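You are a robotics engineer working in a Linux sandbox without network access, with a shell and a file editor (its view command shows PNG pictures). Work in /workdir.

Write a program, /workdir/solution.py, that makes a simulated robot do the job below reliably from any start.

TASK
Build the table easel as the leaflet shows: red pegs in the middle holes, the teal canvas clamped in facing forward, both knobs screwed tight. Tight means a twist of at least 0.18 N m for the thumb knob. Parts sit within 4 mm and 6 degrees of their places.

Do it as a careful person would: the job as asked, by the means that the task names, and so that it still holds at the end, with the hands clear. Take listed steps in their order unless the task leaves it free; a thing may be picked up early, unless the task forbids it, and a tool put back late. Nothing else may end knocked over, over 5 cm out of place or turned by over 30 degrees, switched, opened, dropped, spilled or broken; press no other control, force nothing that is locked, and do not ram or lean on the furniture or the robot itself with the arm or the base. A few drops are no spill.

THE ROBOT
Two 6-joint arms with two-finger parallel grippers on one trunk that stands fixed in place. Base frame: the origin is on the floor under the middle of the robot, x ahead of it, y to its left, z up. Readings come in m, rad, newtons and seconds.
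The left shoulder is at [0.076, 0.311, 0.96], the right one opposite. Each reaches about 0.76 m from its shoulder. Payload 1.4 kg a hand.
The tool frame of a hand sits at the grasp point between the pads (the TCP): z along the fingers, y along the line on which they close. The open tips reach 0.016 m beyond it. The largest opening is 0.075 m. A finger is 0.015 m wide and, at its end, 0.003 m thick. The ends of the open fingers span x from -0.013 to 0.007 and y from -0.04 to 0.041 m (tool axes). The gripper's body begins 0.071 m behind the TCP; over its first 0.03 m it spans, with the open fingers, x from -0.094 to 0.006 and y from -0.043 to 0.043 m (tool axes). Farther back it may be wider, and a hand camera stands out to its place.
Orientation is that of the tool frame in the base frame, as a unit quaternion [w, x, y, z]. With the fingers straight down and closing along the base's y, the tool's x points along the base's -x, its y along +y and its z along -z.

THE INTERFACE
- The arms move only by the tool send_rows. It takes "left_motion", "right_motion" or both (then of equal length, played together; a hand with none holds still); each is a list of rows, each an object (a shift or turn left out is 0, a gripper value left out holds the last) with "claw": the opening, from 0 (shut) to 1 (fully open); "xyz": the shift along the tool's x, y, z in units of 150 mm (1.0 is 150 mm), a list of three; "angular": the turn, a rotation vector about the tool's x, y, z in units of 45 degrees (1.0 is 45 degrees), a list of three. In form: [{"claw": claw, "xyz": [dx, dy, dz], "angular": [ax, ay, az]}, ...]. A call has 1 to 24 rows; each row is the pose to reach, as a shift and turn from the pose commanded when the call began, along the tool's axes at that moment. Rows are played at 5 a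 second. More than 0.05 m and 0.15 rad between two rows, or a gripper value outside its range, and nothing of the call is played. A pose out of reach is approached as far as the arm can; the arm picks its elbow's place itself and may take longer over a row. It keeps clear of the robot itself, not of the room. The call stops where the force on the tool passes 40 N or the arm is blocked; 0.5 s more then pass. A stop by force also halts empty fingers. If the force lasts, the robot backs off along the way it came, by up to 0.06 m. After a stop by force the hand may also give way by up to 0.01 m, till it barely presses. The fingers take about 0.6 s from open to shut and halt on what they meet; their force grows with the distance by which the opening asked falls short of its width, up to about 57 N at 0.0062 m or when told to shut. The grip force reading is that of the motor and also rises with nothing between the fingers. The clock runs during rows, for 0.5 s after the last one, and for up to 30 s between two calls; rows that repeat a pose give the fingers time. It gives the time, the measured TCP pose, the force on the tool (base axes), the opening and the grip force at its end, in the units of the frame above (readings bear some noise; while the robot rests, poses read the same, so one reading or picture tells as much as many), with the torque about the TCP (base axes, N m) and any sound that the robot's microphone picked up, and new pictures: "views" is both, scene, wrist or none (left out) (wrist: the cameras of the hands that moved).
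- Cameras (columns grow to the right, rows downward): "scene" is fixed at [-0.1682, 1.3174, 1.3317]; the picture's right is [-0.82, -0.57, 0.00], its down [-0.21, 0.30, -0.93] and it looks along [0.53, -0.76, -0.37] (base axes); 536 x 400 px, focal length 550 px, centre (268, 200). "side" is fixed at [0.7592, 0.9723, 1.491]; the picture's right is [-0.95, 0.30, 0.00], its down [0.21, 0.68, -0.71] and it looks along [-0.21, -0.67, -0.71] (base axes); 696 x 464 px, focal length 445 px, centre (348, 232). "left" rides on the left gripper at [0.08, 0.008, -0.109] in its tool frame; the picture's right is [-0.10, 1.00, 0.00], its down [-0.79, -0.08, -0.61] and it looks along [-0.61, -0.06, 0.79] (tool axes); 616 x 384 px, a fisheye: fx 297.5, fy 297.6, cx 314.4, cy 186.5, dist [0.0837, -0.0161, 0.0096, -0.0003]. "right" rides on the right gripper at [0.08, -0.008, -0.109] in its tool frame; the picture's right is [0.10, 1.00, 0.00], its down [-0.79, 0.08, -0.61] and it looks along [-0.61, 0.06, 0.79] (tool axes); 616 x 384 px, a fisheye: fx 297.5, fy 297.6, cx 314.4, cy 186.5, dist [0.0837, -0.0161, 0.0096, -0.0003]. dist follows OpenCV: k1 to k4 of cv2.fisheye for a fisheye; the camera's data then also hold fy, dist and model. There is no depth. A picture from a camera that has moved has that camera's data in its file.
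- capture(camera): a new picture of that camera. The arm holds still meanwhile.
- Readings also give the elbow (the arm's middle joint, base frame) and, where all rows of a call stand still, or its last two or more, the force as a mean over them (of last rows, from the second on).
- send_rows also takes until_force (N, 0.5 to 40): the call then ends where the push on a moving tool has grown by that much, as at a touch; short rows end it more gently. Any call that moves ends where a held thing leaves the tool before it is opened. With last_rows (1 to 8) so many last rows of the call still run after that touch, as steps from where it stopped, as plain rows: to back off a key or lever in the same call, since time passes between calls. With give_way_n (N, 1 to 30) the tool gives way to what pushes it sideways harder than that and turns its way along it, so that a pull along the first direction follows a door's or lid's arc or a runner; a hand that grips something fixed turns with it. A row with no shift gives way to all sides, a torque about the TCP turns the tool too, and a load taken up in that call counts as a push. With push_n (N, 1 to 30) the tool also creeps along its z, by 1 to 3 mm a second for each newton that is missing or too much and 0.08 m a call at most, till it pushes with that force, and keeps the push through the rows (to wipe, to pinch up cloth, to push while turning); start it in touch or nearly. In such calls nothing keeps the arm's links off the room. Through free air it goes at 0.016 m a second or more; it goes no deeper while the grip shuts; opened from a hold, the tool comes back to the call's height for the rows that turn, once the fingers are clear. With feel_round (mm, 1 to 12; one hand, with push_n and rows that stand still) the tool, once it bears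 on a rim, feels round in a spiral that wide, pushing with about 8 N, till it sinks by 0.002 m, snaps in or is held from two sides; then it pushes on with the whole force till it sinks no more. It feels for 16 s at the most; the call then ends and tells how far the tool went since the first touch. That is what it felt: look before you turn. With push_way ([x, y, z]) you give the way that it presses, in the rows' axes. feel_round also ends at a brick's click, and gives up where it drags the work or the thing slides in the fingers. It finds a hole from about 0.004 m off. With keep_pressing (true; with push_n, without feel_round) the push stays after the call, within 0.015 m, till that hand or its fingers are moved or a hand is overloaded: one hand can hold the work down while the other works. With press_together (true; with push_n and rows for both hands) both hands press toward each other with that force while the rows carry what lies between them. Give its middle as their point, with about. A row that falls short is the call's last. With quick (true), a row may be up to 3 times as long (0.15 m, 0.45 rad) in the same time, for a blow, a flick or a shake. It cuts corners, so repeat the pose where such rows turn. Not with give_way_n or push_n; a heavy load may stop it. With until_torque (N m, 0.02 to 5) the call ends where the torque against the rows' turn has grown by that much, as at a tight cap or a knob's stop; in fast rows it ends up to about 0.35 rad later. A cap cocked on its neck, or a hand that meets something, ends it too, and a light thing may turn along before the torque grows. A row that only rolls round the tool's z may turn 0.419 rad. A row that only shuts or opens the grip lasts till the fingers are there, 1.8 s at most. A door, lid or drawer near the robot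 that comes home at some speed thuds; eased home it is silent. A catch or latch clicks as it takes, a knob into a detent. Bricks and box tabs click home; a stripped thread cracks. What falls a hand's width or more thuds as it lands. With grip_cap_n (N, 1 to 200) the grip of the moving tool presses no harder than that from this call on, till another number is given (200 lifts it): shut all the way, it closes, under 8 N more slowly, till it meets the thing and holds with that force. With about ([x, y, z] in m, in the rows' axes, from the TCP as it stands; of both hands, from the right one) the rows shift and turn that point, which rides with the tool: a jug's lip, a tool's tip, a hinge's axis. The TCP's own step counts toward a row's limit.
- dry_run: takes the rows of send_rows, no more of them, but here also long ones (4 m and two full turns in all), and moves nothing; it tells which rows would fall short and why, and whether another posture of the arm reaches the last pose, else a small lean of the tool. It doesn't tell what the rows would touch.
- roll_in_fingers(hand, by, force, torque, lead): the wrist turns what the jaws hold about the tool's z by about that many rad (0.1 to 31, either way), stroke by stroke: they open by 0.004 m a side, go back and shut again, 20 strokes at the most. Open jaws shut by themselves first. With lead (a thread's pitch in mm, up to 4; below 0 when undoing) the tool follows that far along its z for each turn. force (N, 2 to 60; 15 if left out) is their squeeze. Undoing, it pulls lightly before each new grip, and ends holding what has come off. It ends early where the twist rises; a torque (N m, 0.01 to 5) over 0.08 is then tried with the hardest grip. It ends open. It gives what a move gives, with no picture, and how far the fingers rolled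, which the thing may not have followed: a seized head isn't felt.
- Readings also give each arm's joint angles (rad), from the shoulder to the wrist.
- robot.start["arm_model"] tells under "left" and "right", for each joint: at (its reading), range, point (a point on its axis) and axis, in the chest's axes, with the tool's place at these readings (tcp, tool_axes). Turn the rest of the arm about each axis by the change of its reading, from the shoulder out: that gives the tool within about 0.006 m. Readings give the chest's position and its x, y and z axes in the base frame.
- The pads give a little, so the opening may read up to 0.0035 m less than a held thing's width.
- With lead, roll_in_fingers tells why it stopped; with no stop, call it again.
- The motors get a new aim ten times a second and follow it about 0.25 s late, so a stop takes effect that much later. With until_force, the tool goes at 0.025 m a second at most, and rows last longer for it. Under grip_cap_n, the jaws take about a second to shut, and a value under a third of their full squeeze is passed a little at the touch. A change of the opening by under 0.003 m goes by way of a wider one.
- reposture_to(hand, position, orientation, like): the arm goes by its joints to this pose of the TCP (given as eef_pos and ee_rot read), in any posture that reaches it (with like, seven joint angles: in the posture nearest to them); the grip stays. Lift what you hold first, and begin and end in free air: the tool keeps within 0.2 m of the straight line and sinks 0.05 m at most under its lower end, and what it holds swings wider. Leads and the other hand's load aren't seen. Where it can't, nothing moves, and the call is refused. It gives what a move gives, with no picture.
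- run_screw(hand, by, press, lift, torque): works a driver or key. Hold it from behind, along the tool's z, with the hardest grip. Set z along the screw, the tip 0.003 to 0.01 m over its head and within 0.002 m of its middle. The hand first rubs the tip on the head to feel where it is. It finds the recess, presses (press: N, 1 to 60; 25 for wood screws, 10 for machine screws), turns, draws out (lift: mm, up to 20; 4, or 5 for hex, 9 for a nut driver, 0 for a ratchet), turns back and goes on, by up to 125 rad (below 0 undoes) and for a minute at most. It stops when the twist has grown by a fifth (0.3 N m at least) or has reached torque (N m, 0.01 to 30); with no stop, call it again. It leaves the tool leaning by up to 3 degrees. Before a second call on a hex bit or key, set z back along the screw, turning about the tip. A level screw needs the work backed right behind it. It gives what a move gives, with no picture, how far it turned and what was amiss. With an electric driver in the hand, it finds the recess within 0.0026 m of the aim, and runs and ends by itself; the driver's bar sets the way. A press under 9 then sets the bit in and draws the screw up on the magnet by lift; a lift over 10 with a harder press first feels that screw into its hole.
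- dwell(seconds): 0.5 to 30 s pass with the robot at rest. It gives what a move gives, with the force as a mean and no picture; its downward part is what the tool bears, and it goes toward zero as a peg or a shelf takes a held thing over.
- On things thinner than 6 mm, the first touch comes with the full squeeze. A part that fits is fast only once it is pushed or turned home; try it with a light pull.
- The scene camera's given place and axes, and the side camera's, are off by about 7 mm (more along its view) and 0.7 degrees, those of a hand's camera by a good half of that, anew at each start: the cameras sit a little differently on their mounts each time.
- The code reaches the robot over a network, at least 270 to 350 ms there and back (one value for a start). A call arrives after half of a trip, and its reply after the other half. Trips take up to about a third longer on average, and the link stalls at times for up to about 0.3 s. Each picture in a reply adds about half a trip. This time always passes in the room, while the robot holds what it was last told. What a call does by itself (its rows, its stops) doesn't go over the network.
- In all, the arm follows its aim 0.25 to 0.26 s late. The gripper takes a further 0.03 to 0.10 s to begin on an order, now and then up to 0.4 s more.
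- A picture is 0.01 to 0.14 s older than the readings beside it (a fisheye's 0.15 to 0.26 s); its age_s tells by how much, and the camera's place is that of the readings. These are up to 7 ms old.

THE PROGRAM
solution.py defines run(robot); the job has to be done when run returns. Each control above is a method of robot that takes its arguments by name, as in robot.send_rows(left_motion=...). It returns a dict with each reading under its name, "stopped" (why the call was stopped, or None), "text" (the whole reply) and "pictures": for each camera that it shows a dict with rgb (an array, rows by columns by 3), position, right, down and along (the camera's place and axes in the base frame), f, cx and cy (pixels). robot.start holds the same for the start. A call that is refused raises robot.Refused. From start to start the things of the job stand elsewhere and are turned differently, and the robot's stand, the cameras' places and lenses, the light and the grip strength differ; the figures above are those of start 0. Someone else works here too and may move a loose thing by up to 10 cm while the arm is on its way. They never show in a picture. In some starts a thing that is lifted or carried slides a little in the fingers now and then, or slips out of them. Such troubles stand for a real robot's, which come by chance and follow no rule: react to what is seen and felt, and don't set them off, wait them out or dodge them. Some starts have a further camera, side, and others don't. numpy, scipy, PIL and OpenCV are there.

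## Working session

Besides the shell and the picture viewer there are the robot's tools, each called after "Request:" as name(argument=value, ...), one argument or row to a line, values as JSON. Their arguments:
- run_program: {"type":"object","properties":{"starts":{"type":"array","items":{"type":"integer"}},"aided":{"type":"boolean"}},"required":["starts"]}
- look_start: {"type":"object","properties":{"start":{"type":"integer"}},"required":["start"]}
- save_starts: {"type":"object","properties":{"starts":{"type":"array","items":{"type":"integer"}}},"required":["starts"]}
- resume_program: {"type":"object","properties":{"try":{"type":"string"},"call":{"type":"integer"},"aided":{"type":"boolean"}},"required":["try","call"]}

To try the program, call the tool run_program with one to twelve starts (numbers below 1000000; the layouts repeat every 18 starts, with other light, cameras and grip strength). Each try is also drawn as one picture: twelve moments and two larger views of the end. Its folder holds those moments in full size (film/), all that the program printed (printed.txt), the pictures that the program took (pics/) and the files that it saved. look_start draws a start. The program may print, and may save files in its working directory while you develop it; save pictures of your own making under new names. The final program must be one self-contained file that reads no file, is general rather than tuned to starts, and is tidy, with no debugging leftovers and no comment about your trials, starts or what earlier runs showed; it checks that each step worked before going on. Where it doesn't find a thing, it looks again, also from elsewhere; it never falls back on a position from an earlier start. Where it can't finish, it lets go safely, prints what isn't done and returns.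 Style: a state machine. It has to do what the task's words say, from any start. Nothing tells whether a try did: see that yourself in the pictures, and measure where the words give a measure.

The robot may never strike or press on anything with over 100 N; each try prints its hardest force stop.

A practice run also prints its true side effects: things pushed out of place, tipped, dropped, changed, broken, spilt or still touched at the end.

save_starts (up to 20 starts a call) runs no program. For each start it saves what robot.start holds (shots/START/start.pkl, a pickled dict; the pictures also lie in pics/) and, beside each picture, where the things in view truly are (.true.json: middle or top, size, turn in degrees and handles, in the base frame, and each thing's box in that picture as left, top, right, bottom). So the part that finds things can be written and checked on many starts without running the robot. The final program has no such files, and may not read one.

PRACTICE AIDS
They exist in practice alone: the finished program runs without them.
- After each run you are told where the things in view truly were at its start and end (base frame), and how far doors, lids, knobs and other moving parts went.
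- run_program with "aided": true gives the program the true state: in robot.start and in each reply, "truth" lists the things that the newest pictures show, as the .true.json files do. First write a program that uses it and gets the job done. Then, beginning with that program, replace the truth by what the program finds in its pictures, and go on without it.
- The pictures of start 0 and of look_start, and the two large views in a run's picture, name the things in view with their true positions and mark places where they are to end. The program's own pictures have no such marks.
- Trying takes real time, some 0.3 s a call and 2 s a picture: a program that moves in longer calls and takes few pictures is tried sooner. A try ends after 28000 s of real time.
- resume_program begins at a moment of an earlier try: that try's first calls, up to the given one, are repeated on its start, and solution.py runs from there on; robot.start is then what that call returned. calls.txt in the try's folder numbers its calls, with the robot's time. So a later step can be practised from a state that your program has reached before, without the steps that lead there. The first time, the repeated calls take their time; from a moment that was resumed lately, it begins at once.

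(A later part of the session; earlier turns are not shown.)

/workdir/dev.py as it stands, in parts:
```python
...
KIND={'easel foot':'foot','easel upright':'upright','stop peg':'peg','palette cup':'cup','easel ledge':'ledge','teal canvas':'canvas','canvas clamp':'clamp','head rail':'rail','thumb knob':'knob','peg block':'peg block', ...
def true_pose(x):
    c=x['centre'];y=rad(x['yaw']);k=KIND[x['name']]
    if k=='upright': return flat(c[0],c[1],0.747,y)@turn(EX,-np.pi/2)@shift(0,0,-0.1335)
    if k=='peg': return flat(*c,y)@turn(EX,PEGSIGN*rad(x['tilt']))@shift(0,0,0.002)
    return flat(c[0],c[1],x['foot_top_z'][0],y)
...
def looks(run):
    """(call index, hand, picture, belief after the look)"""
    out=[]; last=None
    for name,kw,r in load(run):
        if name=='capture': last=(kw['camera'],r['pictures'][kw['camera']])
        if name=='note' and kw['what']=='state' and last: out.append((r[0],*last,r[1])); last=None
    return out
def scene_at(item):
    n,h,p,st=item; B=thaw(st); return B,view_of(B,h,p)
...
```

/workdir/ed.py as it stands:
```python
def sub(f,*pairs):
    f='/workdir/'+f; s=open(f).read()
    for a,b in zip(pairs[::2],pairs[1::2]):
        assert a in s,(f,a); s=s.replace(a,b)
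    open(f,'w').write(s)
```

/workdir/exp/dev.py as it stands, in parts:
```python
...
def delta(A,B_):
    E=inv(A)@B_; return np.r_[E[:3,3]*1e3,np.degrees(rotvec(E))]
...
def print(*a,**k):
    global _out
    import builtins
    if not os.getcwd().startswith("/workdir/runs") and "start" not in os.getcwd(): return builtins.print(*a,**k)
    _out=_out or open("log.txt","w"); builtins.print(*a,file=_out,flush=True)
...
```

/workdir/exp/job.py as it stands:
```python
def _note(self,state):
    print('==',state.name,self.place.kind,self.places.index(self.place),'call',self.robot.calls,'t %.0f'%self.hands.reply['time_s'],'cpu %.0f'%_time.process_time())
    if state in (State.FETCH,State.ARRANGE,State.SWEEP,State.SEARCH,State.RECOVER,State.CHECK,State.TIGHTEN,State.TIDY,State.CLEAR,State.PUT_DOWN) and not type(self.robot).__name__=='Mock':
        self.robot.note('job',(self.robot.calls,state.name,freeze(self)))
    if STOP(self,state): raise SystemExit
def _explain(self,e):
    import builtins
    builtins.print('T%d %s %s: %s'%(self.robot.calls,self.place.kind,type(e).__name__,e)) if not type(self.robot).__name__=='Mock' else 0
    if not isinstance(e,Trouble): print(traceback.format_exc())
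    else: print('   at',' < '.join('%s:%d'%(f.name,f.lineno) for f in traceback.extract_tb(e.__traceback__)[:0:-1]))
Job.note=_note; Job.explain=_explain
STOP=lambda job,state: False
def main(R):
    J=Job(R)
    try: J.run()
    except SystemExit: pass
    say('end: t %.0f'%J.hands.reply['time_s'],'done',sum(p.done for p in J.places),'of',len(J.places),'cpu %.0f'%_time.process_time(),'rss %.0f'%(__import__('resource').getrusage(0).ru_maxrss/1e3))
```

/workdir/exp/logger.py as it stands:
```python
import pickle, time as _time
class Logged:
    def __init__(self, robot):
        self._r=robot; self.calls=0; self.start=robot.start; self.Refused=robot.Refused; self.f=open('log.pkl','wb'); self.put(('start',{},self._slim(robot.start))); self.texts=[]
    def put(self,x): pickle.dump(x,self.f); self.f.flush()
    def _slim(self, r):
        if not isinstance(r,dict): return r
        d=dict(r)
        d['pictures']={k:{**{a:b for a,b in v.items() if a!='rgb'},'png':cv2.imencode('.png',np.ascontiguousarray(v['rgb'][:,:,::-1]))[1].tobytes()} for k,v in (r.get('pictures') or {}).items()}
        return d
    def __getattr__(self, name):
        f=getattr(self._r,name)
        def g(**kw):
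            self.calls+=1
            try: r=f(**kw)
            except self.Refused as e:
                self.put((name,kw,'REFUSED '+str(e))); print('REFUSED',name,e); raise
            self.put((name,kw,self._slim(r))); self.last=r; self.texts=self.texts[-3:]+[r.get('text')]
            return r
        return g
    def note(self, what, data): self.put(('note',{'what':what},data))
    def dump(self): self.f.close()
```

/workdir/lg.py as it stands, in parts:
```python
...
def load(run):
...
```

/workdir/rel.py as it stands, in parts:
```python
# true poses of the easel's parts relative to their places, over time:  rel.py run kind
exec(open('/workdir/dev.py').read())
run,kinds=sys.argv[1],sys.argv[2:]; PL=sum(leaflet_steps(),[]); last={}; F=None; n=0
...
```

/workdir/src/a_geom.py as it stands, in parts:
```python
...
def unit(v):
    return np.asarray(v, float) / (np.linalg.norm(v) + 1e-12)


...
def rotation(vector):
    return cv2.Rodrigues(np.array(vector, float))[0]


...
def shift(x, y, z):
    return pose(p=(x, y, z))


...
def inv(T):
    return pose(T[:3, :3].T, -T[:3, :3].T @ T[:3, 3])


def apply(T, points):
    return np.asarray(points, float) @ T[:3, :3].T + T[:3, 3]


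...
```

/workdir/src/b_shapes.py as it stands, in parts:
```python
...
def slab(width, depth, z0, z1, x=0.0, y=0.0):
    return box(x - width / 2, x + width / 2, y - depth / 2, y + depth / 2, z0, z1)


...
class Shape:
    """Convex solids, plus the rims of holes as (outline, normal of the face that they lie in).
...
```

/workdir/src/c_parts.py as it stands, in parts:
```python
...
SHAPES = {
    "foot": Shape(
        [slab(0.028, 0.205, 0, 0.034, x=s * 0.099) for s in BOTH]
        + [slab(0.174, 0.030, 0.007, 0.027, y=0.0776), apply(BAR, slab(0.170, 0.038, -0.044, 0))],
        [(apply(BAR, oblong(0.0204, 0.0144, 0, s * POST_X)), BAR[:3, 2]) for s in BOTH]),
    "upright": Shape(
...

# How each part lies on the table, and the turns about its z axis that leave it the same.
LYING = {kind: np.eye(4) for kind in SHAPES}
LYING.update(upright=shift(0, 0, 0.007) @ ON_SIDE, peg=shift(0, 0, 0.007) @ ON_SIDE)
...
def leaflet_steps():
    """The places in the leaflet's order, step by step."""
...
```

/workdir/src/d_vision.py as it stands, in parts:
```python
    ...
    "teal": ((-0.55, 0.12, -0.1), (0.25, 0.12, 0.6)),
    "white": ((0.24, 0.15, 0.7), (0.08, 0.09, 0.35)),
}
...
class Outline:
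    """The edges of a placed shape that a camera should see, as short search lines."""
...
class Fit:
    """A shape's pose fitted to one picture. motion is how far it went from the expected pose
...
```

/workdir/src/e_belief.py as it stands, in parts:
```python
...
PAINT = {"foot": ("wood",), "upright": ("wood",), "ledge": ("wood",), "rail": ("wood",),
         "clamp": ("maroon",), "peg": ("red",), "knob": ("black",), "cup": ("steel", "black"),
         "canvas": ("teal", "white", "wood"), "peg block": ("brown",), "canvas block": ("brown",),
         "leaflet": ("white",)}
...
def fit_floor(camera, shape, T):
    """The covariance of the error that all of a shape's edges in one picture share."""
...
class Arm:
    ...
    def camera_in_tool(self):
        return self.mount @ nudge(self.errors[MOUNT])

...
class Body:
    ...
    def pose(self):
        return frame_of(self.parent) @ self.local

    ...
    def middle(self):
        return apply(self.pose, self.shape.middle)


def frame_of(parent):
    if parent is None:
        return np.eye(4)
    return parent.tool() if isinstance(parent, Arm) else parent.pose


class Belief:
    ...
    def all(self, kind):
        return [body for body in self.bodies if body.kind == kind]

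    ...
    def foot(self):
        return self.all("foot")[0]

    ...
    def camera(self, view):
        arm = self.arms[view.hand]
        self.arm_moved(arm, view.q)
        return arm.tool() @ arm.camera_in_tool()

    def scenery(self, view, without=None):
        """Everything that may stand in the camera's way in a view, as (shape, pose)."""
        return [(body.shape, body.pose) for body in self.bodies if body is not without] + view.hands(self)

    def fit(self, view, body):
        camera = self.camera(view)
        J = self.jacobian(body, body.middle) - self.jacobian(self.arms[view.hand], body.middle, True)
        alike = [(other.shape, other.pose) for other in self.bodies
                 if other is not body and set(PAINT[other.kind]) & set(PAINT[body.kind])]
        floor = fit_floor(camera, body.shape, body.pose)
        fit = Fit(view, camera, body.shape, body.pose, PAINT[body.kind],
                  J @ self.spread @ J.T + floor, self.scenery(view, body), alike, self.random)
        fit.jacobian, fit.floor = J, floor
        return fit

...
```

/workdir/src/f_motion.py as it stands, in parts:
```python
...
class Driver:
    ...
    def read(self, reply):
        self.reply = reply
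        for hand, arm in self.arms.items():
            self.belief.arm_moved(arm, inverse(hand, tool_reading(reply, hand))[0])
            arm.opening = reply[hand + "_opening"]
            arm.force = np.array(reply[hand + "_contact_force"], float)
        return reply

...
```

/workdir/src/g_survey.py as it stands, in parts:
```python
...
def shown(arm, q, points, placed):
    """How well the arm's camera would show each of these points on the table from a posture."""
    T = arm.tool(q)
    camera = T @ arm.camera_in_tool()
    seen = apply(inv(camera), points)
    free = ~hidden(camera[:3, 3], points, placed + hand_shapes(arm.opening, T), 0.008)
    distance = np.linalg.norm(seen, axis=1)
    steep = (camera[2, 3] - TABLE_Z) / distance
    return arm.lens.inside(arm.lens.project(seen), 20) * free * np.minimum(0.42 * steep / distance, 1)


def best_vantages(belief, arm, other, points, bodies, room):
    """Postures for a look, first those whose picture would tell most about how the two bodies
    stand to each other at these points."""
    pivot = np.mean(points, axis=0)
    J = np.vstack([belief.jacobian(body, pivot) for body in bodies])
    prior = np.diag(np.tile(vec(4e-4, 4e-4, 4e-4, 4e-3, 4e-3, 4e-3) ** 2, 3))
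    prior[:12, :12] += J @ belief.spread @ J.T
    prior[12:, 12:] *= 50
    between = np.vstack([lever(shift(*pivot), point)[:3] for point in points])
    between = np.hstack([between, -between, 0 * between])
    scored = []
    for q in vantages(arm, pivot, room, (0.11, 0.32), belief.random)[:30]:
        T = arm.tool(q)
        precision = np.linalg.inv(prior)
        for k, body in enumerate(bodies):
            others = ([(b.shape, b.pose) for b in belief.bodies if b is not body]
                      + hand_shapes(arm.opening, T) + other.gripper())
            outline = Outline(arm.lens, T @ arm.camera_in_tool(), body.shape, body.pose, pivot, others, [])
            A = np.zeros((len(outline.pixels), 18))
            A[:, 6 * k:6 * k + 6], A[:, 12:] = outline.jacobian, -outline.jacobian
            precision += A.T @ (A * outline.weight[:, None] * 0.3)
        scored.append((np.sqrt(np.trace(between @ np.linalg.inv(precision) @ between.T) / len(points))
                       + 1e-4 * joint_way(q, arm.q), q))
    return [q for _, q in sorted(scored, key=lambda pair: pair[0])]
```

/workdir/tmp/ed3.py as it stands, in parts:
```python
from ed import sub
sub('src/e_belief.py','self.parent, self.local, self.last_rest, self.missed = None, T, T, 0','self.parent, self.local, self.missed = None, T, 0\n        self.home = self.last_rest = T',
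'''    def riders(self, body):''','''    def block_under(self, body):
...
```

```bash
cd /workdir; export OMP_NUM_THREADS=1 OPENBLAS_NUM_THREADS=1
python3 - <<'E'
from ed import sub
sub('src/c_parts.py','''
# How each part lies''','''PAINTING = Shape([slab(0.1504, 0.0002, 0.0008, 0.1012, y=-0.008)])

# How each part lies''')
sub('src/d_vision.py','''    "white": (''','''    "linen": ((0.26, 0.05, 0.3), (0.07, 0.08, 0.6)),
    "white": (''')
sub('src/e_belief.py','''"canvas": ("teal", "white", "wood")''','''"canvas": ("teal", "linen")''',
'''        floor = fit_floor(camera, body.shape, body.pose)
        fit = Fit(view, camera, body.shape, body.pose, PAINT[body.kind],
                  J @ self.spread @ J.T + floor, self.scenery(view, body), alike, self.random)
''','''        floor, (shape, colours) = fit_floor(camera, body.shape, body.pose), body.looks_from(camera[:3, 3])
        fit = Fit(view, camera, shape, body.pose, colours, J @ self.spread @ J.T + floor,
                  self.scenery(view, body), alike, self.random)
''','''        return apply(self.pose, self.shape.middle)

''','''        return apply(self.pose, self.shape.middle)

    def looks_from(self, eye):
        """The shape and the colours to go by; from in front, those of the canvas's painted face."""
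        if self.kind == "canvas" and unit(eye - self.middle) @ self.pose[:3, 1] < -0.25:
            return PAINTING, ("teal",)
        return self.shape, PAINT[self.kind]

''')
sub('src/g_survey.py','''            outline = Outline(arm.lens, T @ arm.camera_in_tool(), body.shape, body.pose, pivot, others, [])
''','''            camera = T @ arm.camera_in_tool()
            outline = Outline(arm.lens, camera, body.looks_from(camera[:3, 3])[0], body.pose, pivot, others, [])
''')
E
cat > tmp/t2.py <<'E'
exec(open('/workdir/dev.py').read())
np.set_printoptions(precision=1,suppress=True,linewidth=200)
def free_fit(B,v,b,sd=(0.004,0.04),n=2):
    C=B.camera(v); T=b.pose; sh,col=b.looks_from(C[:3,3])
    for k in range(n):
        f=Fit(v,C,sh,T,col,np.diag(np.repeat(sd,3)**2)/(1+3*k),B.scenery(v,b),[],B.random)
        T=shift(*(f.pivot+f.motion[:3]))@pose(rotation(f.motion[3:]))@shift(*-f.pivot)@T
    return T,f,sh is PAINTING
P=sum(leaflet_steps(),[])[5]
for run,ns in (('021_start117',(522,540)),('021_start115',(446,449)),('021_start115',(528,546)),('021_start110',(695,712)),('021_start113',(423,440))):
  L=looks(run); TR={}; n=0; F=None
  for name,kw,r in load(run):
    if name in('note','start'): continue
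    n+=1
    for x in r.get('truth',[]) if isinstance(r,dict) else []:
        if KIND[x['name']]=='foot': F=x
    for x in r.get('truth',[]) if isinstance(r,dict) else []:
        if KIND[x['name']]=='canvas' and F: TR[n]=np.r_[(apply(inv(true_pose(F)@P.local),x['centre'])-SHAPES['canvas'].middle)*1e3,12-x['tilt'],(x['yaw']-F['yaw']+180)%360-180]
  for it in [i for i in L if i[0] in range(*ns)]:
    B,v=scene_at(it); c=B.all('canvas')[0]
    Tc,f,pa=free_fit(B,v,c); M=shift(0,0,0.051)
    d=lambda T:delta(B.foot.pose@P.local@M,T@M)[[0,1,2,3,5]]
    print(run[-3:],it[0],it[1][0],'P' if pa else 'B','q %.2f/%d'%(f.quality,f.lines),*(('belief',d(c.pose),'free',d(Tc),'true',TR.get(it[0])) if pa and abs(d(Tc)[2])<40 else ()))
E
python3 tmp/t2.py
```

```text
117 522 l B q 0.71/61
117 524 l B q 0.58/87
117 530 l B q 0.46/59
117 533 l B q 0.57/60
117 536 r P q 0.83/131 belief [-2.6  0.5 23.4 -0.8  1.2] free [-3.1 -1.  23.2  0.3 -2.7] true [-2.3 -4.5 23.5  1.  -3. ]
117 538 l B q 0.56/54
117 539 r P q 0.76/135 belief [ 2.5 -0.9 15.9 -0.5  0.2] free [ 1.9 -5.2 16.2  1.3 -0.7] true [ 2.4 -4.7 15.3  1.  -4. ]
115 447 r B q 0.27/33
115 528 l P q 0.72/60
115 530 l P q 0.50/79
115 536 l B q 0.46/77
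115 539 l B q 0.93/79
115 542 r B q 0.59/76
115 544 l B q 0.92/78
115 545 r B q 0.58/76
110 700 l B q 0.73/81
110 703 l B q 0.76/83
110 706 r P q 0.81/135 belief [-0.8  1.3 24.5 -1.   0. ] free [-0.3  0.9 23.9 -1.1  0.6] true [-0.7  0.2 23.5 -1.   1. ]
110 708 l B q 0.84/55
110 709 r P q 0.81/137 belief [-0.5 -0.8 12.7 -0.2 -0.1] free [ 0.2  0.5 12.5 -0.3  0.6] true [-0.4  0.5 12.3  0.   1. ]
113 423 r B q 0.70/67
113 425 r B q 0.77/74
113 431 r B q 0.51/60
113 434 r B q 0.69/61
113 436 l P q 0.91/113 belief [ 2.2  1.  22.1 -0.1  0.8] free [ 2.7 -0.7 22.  -0.2  1.2] true [ 2.8 -0.1 20.4  0.   0. ]
113 438 r B q 0.57/60
113 439 l P q 0.90/113 belief [-0.3 -0.  14.3 -0.1 -0.2] free [ 0.1 -0.1 14.2 -0.   0.3] true [ 0.2 -0.  13.2  0.  -1. ]
```

```bash
cd /workdir; ls; wc -l src/*.py exp/*.py; cat b.sh; cat build.py
```

```text
b.sh
build.py
bundle.py
cad.py
cadp.py
dev.py
dry.py
ed.py
exp
f.sh
kin0.py
lg.py
mk2.py
mk_layouts.py
mock.py
moved.py
old
pics
q1.py
rel.py
runs
shots
solution.py
src
start0
sv.py
t.py
t1.py
t10.py
t11.py
t12.py
t13.py
t14.py
t15.py
t16.py
t17.py
t18.py
t19.py
t2.py
t3.py
t4.py
t5.py
t6.py
t7.py
t8.py
t9.py
tmp
truth.py
view.py
   164 src/a_geom.py
   152 src/b_shapes.py
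   109 src/c_parts.py
   222 src/d_vision.py
   313 src/e_belief.py
   319 src/f_motion.py
    88 src/g_survey.py
   211 src/ga_finding.py
   360 src/h_plans.py
   169 src/i_stand.py
   226 src/j_hands.py
   240 src/k_fitting.py
   135 src/l_screwing.py
   231 src/m_pushing.py
   492 src/n_job.py
    74 exp/base.py
    49 exp/common.py
    49 exp/dev.py
    70 exp/e1.py
    11 exp/e10.py
    11 exp/e11.py
    74 exp/e12.py
    44 exp/e13.py
    38 exp/e14.py
    19 exp/e2.py
    16 exp/e3.py
    15 exp/e4.py
    31 exp/e5.py
    55 exp/e6.py
    21 exp/e7.py
     7 exp/e8.py
     3 exp/e9.py
    17 exp/job.py
    22 exp/logger.py
     1 exp/stop1.py
     2 exp/stop2.py
  4060 total
#!/bin/bash
cd /workdir; python3 build.py src/*.py exp/logger.py exp/dev.py exp/job.py $@
import sys, re
def build(files, out='solution.py'):
    txt=''
    for f in files:
        s=open(f).read()
        s=re.sub(r'^from [a-z]_\w+ import \*\n','',s,flags=re.M)
        txt+=s.strip('\n')+'\n\n\n'
    open(out,'w').write(txt.rstrip('\n')+'\n')
    compile(txt,out,'exec')
    print('built',len(txt.splitlines()),'lines')
if __name__=='__main__': build(sys.argv[1:])
```

```bash
cd /workdir; cat src/n_job.py
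```

```text
from m_pushing import *

# ---------------------------------------------------------------- the job, as a state machine

MOST_TROUBLES, MOST_STEPS = 9, 40
DEPTH_ALLOWED, SIDE_ALLOWED, TURN_ALLOWED = 0.0025, 0.0025, rad(4)


class State(enum.Enum):
    """Each state is the method of Job with its name, and returns the next state."""
    SURVEY = "find all things on the table"
    CHOOSE = "decide what is to be done next"
    SEARCH = "look for a thing that is not where it was"
    SWEEP = "push a part to where a hand can take it"
    ARRANGE = "slide the easel to where the hands can work on it"
    CLEAR = "move a part out of the way"
    FETCH = "pick up the next part"
    PUT_DOWN = "put a held part back on the table"
    FIT = "put the held part into its place"
    CHECK = "see whether the part is home, and push it home if not"
    TIGHTEN = "screw a knob tight"
    TIDY = "push a block back to where it stood"
    INSPECT = "look the finished easel over"
    RECOVER = "get the hands free after a trouble"
    LEAVE = "let go, take the hands away and report"
    DONE = "done"


class Job:
    def __init__(self, robot):
        self.robot, self.hands = robot, Hands(robot)
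        self.belief, self.planner, self.arms = self.hands.belief, self.hands.planner, self.hands.arms
        self.steps = leaflet_steps()
        self.places = sum(self.steps, [])
        self.place, self.hold, self.fitting, self.obstacle = self.places[0], None, None, None
        self.shunned, self.keep_out, self.goal, self.arranged = [], [], None, False
        self.count = collections.Counter()

    def run(self):
        state = State.SURVEY
        while state is not State.DONE:
            self.count["steps", self.place] += 1
            self.note(state)  #D
            try:
                state = getattr(self, state.name.lower())()
            except Exception as trouble:
                print(f"Trouble while trying to {state.value}: {trouble}")
                self.explain(trouble)  #D
                self.count["troubles", self.place] += 1
                state = State.LEAVE if self.worn_out() else State.RECOVER

    def worn_out(self):
        return (self.count["troubles", self.place] > MOST_TROUBLES
                or self.count["steps", self.place] > MOST_STEPS * (1 + (self.place is self.places[0])))

    # ---- what is known

    def held(self):
        return next((body for body in self.belief.bodies if isinstance(body.parent, Arm)), None)

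    def lost(self):
        return [body for body in self.belief.bodies
                if body.missed >= LOST and body.kind != "leaflet" and body is not self.held()]

    def loose(self, kind):
        return [body for body in self.belief.all(kind) if body.parent is None]

    def loose_parts(self, without):
        return [body for body in self.planner.movable(without) if body.kind != "foot"]

    def open_places(self):
        """The places of the leaflet's current step that are still to be done."""
        return next(filter(None, ([place for place in step if not place.done] for step in self.steps)), [])

    def is_home(self, place):
        offset, angle = misplacement(place.body, place)
        print("  misplacement", place.kind, offset * 1e3, "%.1f" % np.degrees(angle))  #D
        side = max(abs(offset[0]), abs(offset[1]) - 0.001) * (place.kind == "canvas")
        return offset[2] < DEPTH_ALLOWED and side < SIDE_ALLOWED and (angle < TURN_ALLOWED or place.kind in ROUND)

    def gone_by_then(self, body):
        """What will be out of the way, or can be moved away, when the body's turn comes."""
        later = body.kind in ("clamp", "rail", "knob", "cup")
        return self.planner.movable(body) + self.belief.all("canvas") * later

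    def out_of_reach(self):
        """The parts that no hand can pick up where they lie; for those being pushed, at ease."""
        kinds = ("canvas", "peg", "ledge", "clamp", "rail", "knob", "cup") if self.loose("upright") else [self.place.kind]
        return [body for kind in kinds for body in self.loose(kind)
                if best_worth(self.planner.all_picks(body, self.gone_by_then(body)))
                < (0.6 if 0 < self.count["pushes", body] < 8 else 0.35)]

    def strayed_blocks(self):
        return [block for block in self.belief.bodies if "block" in block.kind
                and homeness(block, block.pose) < 0 and not self.belief.riders(block)]

    # ---- looking

    def survey(self):
        hands, belief = self.hands, self.belief
        views = []
        if not belief.bodies:
            if hands.reply is self.robot.start:
                views = [View(self.arms, hand, self.robot.start["pictures"][hand]) for hand in HANDS]
            for view in views:
                belief.seat_camera(view)
            for arm in list(self.arms.values())[::-1]:
                hands.park(hands.other(arm))
                for posture in SURVEY[arm.hand]:
                    hands.travel(arm, rad(posture))
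                    views.append(hands.picture(arm))
        for count in (0, 4, 6):
            views += hands.cover(table_points(belief, WHOLE_TABLE), count)
            missing = take_stock(belief, views)
            hands.read(hands.reply)
            if not set(missing) - {"leaflet", "peg block"}:
                for body in belief.bodies:
                    body.home = body.pose
                self.count["surveyed"] += 1
                return State.CHOOSE
        raise Trouble("not found: " + ", ".join(missing))

    def search(self):
        hands, belief = self.hands, self.belief
        body = max(self.lost(), key=lambda b: (b.kind == "foot", b.shape.radius))
        place = next((p for p in self.places if p.body is body), None)
        if not place and body.kind == self.place.kind and norm(body.middle - self.seat(self.place)[:3, 3]) < 0.25:
            place = self.place
        views = []
        if place:
            arm = min(self.arms.values(), key=lambda a: norm(body.middle - arm_base(a.hand)))
            views = hands.views_of(arm, [belief.foot, body], self.seat(place)[:3, 3])
        x, y, _ = body.middle
        for region in ((x - 0.15, x + 0.15, y - 0.15, y + 0.15), WHOLE_TABLE):
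            views += hands.cover(table_points(belief, region), 3 if region is not WHOLE_TABLE else 8)
            margin = body.shape.radius * vec(-1, 1, -1, 1)
            found = find_again(belief, views, body, region + margin, place)
            hands.read(hands.reply)
            if found:
                break
        print("  search", body.kind, found, body.middle * 1e3, "on easel" * (body.parent is belief.foot), tr(hands.robot.last, body.kind))  #D
        body.missed = self.count["swept", self.place] = 0
        if place:
            place.body, place.done = body if body.parent is belief.foot else None, place.done and body.parent is belief.foot
        if not found and body.kind == self.place.kind:
            raise Trouble(f"the {body.kind} is nowhere to be seen")
        return State.CHOOSE

    # ---- deciding

    def seat(self, place):
        return self.belief.foot.pose @ place.local

    def choose(self):
        if not self.count["surveyed"]:
            return State.SURVEY
        if self.worn_out():
            return State.LEAVE
        if self.lost():
            return State.SEARCH
        places = self.open_places()
        if places and self.place not in places:
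            self.place, self.shunned = places[0], []
        unswept = places and not self.place.body and not self.count["swept", self.place]
        if self.held() and not (unswept and self.held().kind == "upright"):
            return State.PUT_DOWN
        if unswept:
            return State.SWEEP
        if places and self.place.body:
            return State.TIGHTEN if self.place.kind == "knob" else State.CHECK
        if self.strayed_blocks() and self.count["tidied"] < 8:
            return State.TIDY
        return State.FETCH if places else State.INSPECT

    # ---- getting parts and easel within reach

    def sweep(self):
        stick, far = self.held(), self.out_of_reach()
        print("  far", [(b.kind, b.middle * 1e3) for b in far])  #D
        held = [[Pusher(stick.parent, self.hands.as_held(stick).grasp)]] if stick else []
        sticks = [[Pusher(arm, grasp) for grasp in STICK_GRASPS] for arm in self.arms.values() if self.loose("upright")]
        fingers = [[Pusher(arm)] for arm in self.arms.values()]
        for sets, lenient in itertools.product((held, sticks, fingers), (False, True)):
            for pushers, body in itertools.product(sets, [body for body in far if self.count["pushes", body] < 12]):
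                pushes = self.freeing_push(body, pushers, lenient)
                uses = sorted((Hold(push.arm, push.pusher.grasp, np.eye(4), max(push.worth, 0) + 0.4) for push in pushes),
                              key=lambda hold: -hold.worth)
                if not pushes:
                    continue
                if sets is held or sets is fingers and not stick:
                    pushes[0].make(self.hands)
                elif stick:
                    self.put_away(stick, uses * (sets is sticks))
                elif not self.take(self.loose("upright"), uses, STICK_GRASPS):
                    continue
                self.count["pushes", body] += 1
                return State.CHOOSE
        self.count["swept", self.place] += 1
        return State.CHOOSE

    def freeing_push(self, body, pushers, lenient):
        """A push toward where the body can be picked up; if lenient, once other parts are gone."""
        belief = self.belief
        pushed = belief.all("canvas block")[0] if body.kind == "canvas" else body
        offset = inv(pushed.pose) @ body.pose
        gone = [b for b in self.gone_by_then(body) if lenient or b.kind in ("canvas", "upright", "ledge")]
        obstacles = belief.placed([body, pushed, *gone, *self.arms.values()])
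        if pushed is body and not lenient:
            obstacles += [(block.shape, block.pose @ turn(EZ, s * SKEWS[-1]))
                          for block in belief.all("canvas block") for s in BOTH]

        def worth_at(poses):
            worth = pick_worth(body.kind, poses @ offset, obstacles, 0.01 if pushed is body else 0.004)
            return worth if pushed is body else np.where(worth > 0, 2 + worth + 2 * homeness(pushed, poses), -1)

        return next_push(belief, pushed, pushers, worth_at, 6 if lenient else 3)

    def take(self, bodies, uses, more=()):
        """Pick one of the bodies up with one of these holds, or else put it where that can be
        done. Tells whether either was possible."""
        planner = self.planner
        picks = {body: self.good_picks(body) + (planner.picks(body, body.pose, choices=more) if more else [])
                 for body in bodies}
        options = [(*pair, None, body) for body in bodies for pair in planner.pairs(picks[body], uses)[:1]]
        if max((option[0] for option in options), default=0) < 0.8:
            for body in bodies:
                stop = picks[body] and not self.direct(body.kind) and planner.stopover(body, picks[body], uses)
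                if stop:
                    options.append((stop[0] - 0.2 - 0.3 * self.count["stops", body], *stop[1:], body))
        if not options:
            return False
        worth, hold, spot, body = max(options, key=lambda option: option[0])
        print("  take", body.kind, "%.2f" % worth, hold.arm.hand, (GRASPS[body.kind] + list(more)).index(hold.grasp), "skew %.0f" % np.degrees(hold.skew), "" if spot is None else spot[:3, 3] * 1e3)  #D
        self.pick(body, hold)
        if spot is not None:
            self.count["stops", body] += 1
            self.hands.set_down(body, spot)
        return True

    def good_picks(self, body, ignored=()):
        """The ways to pick the body up; of the canvas, at first only the gentlest."""
        picks = self.planner.all_picks(body, ignored)
        if body.kind == "canvas":
            best = best_worth(self.planner.all_picks(body, self.planner.movable(body)))
            picks = [pick for pick in picks if pick.worth > best - 0.15 - 0.15 * self.count["troubles", self.place]]
        return picks

    def direct(self, kind):
        """Whether such a part should go to the easel without being set down on the way. The canvas
        should, as it could topple; each dead end calls for the other way."""
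        return (self.count["dead ends", kind] + (kind == "canvas")) % 2 == 1

    def pick(self, body, hold):
        self.hold = body, hold.arm, hold.grasp
        self.hands.pick(body, hold)

    def put_away(self, body, uses):
        held = [self.hands.as_held(body)]
        stop = (uses and self.planner.stopover(body, held, uses)
                or self.planner.stopover(body, held, self.planner.any_hold(body.kind) + held))
        if not stop:
            raise Trouble(f"there is no spot on the table for the {body.kind}")
        self.hands.set_down(body, stop[2])

    def put_down(self):
        body = self.held()
        self.put_away(body, self.planner.fittings(body, self.place) if body.kind == self.place.kind else [])
        return State.CHOOSE

    def fetch(self):
        planner, bodies = self.planner, self.loose(self.place.kind)
        options = {place: planner.fittings(bodies[0], place) for place in self.open_places() if not place.body}
        if best_worth(options[self.place]) < 0.35 < max(map(best_worth, options.values())):
            self.place = max(options, key=lambda place: best_worth(options[place]))
        uses, arranged, self.arranged = options[self.place], self.arranged, False
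        print("  fetch", self.place.kind, "%.2f" % best_worth(uses), arranged)  #D
        if not arranged and self.prospect(lenient=True) < 0:
            return State.ARRANGE
        if best_worth(uses) > 0.2 and self.take(bodies, uses):
            return State.FIT if self.held() else State.CHOOSE
        return self.unblock(bodies)

    def unblock(self, bodies):
        """Find what keeps the hands from picking up or from fitting a part, and have it moved."""
        planner, options = self.planner, []
        for body in bodies:
            picks = self.good_picks(body, planner.movable(body))
            uses = planner.fittings(body, self.place, ignored=self.loose_parts(body))
            paths = pick_path(body.pose), fit_path(self.place, self.seat(self.place))
            ways = [(worth, pick, next(use for use in uses if (use.arm, use.grasp) == (pick.arm, pick.grasp)))
                    for worth, pick in planner.pairs(picks, uses)[:8]]
            if not self.direct(body.kind):
                ways += [(min(pick.worth, use.worth) - 0.2, pick, use) for pick in picks[:4] for use in uses[:2]]
            for worth, *holds in ways:
                blockers = [b for hold, path in zip(holds, paths) for b in planner.blockers(body, hold, path)
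                            if b.kind != "foot" or path is paths[0]]
                if blockers:
                    zones = [swept_by(hold, path) for hold, path in zip(holds, paths)]
                    options.append((worth - 0.3 * len(blockers), blockers, zones))
        if not options:
            self.count["dead ends", self.place.kind] += 1
            raise Trouble(f"no hand can bring the {self.place.kind} to its place")
        _, blockers, zones = max(options, key=lambda option: option[0])
        self.obstacle, self.goal = min(blockers, key=lambda b: (b.kind != "foot", b.middle[0])), None
        self.keep_out = zones[0] + zones[1] * (self.obstacle.kind != "foot")
        return State.ARRANGE if self.obstacle.kind == "foot" else State.CLEAR

    def clear(self):
        body, planner = self.obstacle, self.planner
        picks = planner.all_picks(body)
        stop = picks and planner.stopover(body, picks, planner.any_hold(body.kind), self.keep_out)
        print("  clear", body.kind, stop and stop[2][:3, 3] * 1e3)  #D
        if not stop:
            self.shunned += [self.goal] if self.goal is not None else []
            raise Trouble(f"the {body.kind} is in the way and cannot be moved")
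        self.pick(body, stop[1])
        self.hands.set_down(body, stop[2])
        return State.CHOOSE

    def prospect(self, lenient):
        """Above 0 if the current place can be worked on with the easel standing as it does;
        if lenient, once the loose parts are moved out of the way."""
        planner, place = self.planner, self.place
        body = place.body or self.loose(place.kind)[0]
        if place.kind == "knob":
            stroke = Screwing(self.hands, body, place).best_stroke()
            if place.body or stroke.length < 1.6 * SHORTEST_STROKE:
                return stroke.length - 1.6 * SHORTEST_STROKE
        ignored = self.loose_parts(body) * lenient
        uses = planner.fittings(body, place, ignored=ignored)
        if self.direct(place.kind):
            return max([worth for body in self.loose(place.kind)
                        for worth, _ in planner.pairs(self.good_picks(body, ignored), uses)] + [0]) - 0.35
        return best_worth(uses) - 0.35

    def reach(self, place, body):
        """How the stand of the easel suits this place, and the picking up of this body for it."""
        tools = fitting_tools(place, self.places[:self.places.index(place)])
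        tools, zones = {arm: tools for arm in self.arms.values()}, {}
        picks = self.good_picks(body, self.planner.movable(body)) if body else []
        for arm in tools if picks else []:
            if self.direct(place.kind):
                mine = [pick for pick in picks if pick.arm is arm and any(pick.grasp is t[0] for t in tools[arm])]
                tools[arm] = [tool for tool in tools[arm] if any(pick.grasp is tool[0] for pick in mine)]
                zones[arm] = mine and swept_by(mine[0], pick_path(body.pose))
            elif norm((body.middle - arm_base(picks[0].arm.hand))[:2]) > 0.58:
                zones[arm] = swept_by(picks[0], pick_path(body.pose))
        return Reach(tools, zones)

    def best_way(self, stands):
        """The way to a stand that suits the current place, if possible with nothing to move aside."""
        foot, options = self.belief.foot, []
        todo = [self.place] + [place for place in self.places if not place.done and place is not self.place]
        now, loose = foot.local, {kind: iter(sorted(self.loose(kind), key=lambda b: b.middle[0])) for kind in GRASPS}
        reaches = [self.reach(place, None if place.body else next(loose[place.kind], None)) for place in todo]
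        keep_out, self.keep_out = self.keep_out * (self.obstacle is foot), []
        for way in itertools.islice(stands.ways(reaches, self.shunned, keep_out), 12):
            foot.local = way[-1]
            try:
                merit = sum(self.prospect(lenient) > 0 for lenient in (True, False))
            finally:
                foot.local = now
            print("   way", len(way), way[-1][:2, 3] * 1e3, "%.0f" % np.degrees(yaw_of(way[-1])), merit, [b.kind for b in stands.in_the_way(way)])  #D
            if merit or len(way) > 1:
                options.append((merit - 0.15 * len(options), way))
            if merit == 2:
                break
        if not options:
            self.count["dead ends", self.place.kind] += 1
            raise Trouble("the easel cannot be slid to a better stand")
        return max(options, key=lambda option: option[0])[1]

    def arrange(self):
        foot, planner = self.belief.foot, self.planner
        stands = Stands(self.belief, foot)
        way = self.best_way(stands)
        self.goal, blockers = way[-1], stands.in_the_way(way)
        swept = [(shape, T @ local) for T in way[::2] + way[-1:] for shape, local in stands.easel]
        while len(way) > 1 and not blockers:
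            found = sliding_hold(planner, foot, way)
            if not found:
                found = sliding_hold(planner, foot, way, planner.movable(foot))
                blockers = found and planner.blockers(foot, found[0], pick_path(foot.pose) + way[:found[1]])
                if not blockers:
                    self.shunned.append(way[-1])
                    raise Trouble("no hand can slide the easel that way")
                swept += swept_by(found[0], way[:found[1]])
                break
            hold, count = found
            print("  slide", hold.arm.hand, GRASPS["foot"].index(hold.grasp), count, "of", len(way))  #D
            self.hold = foot, hold.arm, hold.grasp
            self.hands.slide(foot, hold, way[:count])
            way = way[count - 1:]
            if apart(foot.pose, way[0])[0] > 0.015 or apart(foot.pose, way[0])[1] > rad(10):
                return State.CHOOSE
        if blockers:
            self.obstacle, self.keep_out = min(blockers, key=lambda b: b.middle[0]), swept
            return State.CLEAR
        self.arranged = True
        return State.CHOOSE

    # ---- building

    def fit(self):
        self.fitting = (Screwing if self.place.kind == "knob" else Fitting)(self.hands, self.held(), self.place)
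        self.fitting.install()
        return State.CHOOSE

    def check(self):
        place = self.place
        self.fitting = Fitting(self.hands, place.body, place)
        if not self.is_home(place):
            self.fitting.look_over()
        if self.is_home(place) or self.count["reseated", place] == 3:
            place.done = True
        elif place.body.missed < LOST:
            self.count["reseated", place] += 1
            self.fitting.reseat()
        return State.CHOOSE

    def tighten(self):
        self.fitting = Screwing(self.hands, self.place.body, self.place)
        try:
            self.fitting.tighten()
        except Unsuited:
            self.shunned.append(self.belief.foot.pose)
            return State.ARRANGE
        self.place.done = True
        return State.CHOOSE

    def tidy(self):
        block = self.strayed_blocks()[0]
        self.count["tidied"] += 1
        for arm in sorted(self.arms.values(), key=lambda a: norm(block.middle - arm_base(a.hand))):
            for push in next_push(self.belief, block, [Pusher(arm)], lambda poses: homeness(block, poses) - 0.1):
                push.make(self.hands)
                return State.CHOOSE
        return State.CHOOSE

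    def inspect(self):
        belief = self.belief
        for arm in self.arms.values():
            self.hands.park(self.hands.other(arm))
            self.hands.views_of(arm, [belief.foot, belief.all("canvas")[0]], belief.all("canvas")[0].middle, 1)
        amiss = [place for place in self.places if not self.is_home(place) or place.body.missed >= LOST]
        self.count["inspections"] += 1
        if amiss and self.count["inspections"] < 3:
            for place in amiss:
                place.done = False
            return State.CHOOSE
        return State.LEAVE

    # ---- when something has gone wrong, and at the end

    def recover(self):
        hands, belief, body, fitting = self.hands, self.belief, self.held(), self.fitting
        if self.hold:
            self.planner.failed[self.hold] += 1
        self.hold = self.fitting = None
        if body and body.parent.opening < 0.004:
            belief.put(body, None, laid_flat(body, body.pose), ON_TABLE)
            body.missed = LOST
        elif body and fitting and fitting.body is body and fitting.entered:
            fitting.release()
        elif body and fitting and fitting.body is body and fitting.at_entry():
            fitting.back_out(HOVER)
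        for arm in self.arms.values():
            if hands.room(arm).gaps(arm.q)[0] < 0.012:
                if not belief.held(arm):
                    hands.jaws_to(arm, opening_for(arm.opening, 0.005))
                hands.withdraw(arm)
        if fitting and fitting.body is self.held():
            self.count["retries", body] += 1
            if self.count["retries", body] % (4 if body.kind == "canvas" else 2):
                return State.FIT
        return State.CHOOSE

    def leave(self):
        for step in (self.recover, lambda: self.held() and self.put_down(),
                     *(functools.partial(self.hands.park, arm) for arm in self.arms.values())):
            try:
                step()
            except Exception as trouble:
                print(f"Trouble while leaving: {trouble}")
        undone = [place.kind for place in self.places if not place.done or not self.is_home(place)]
        undone += [f"{block.kind} back in its place" for block in self.strayed_blocks()]
        print("Not done: " + ", ".join(undone) if undone else "The easel is built.")
        return State.DONE


def run(robot):
    Job(robot).run()
```

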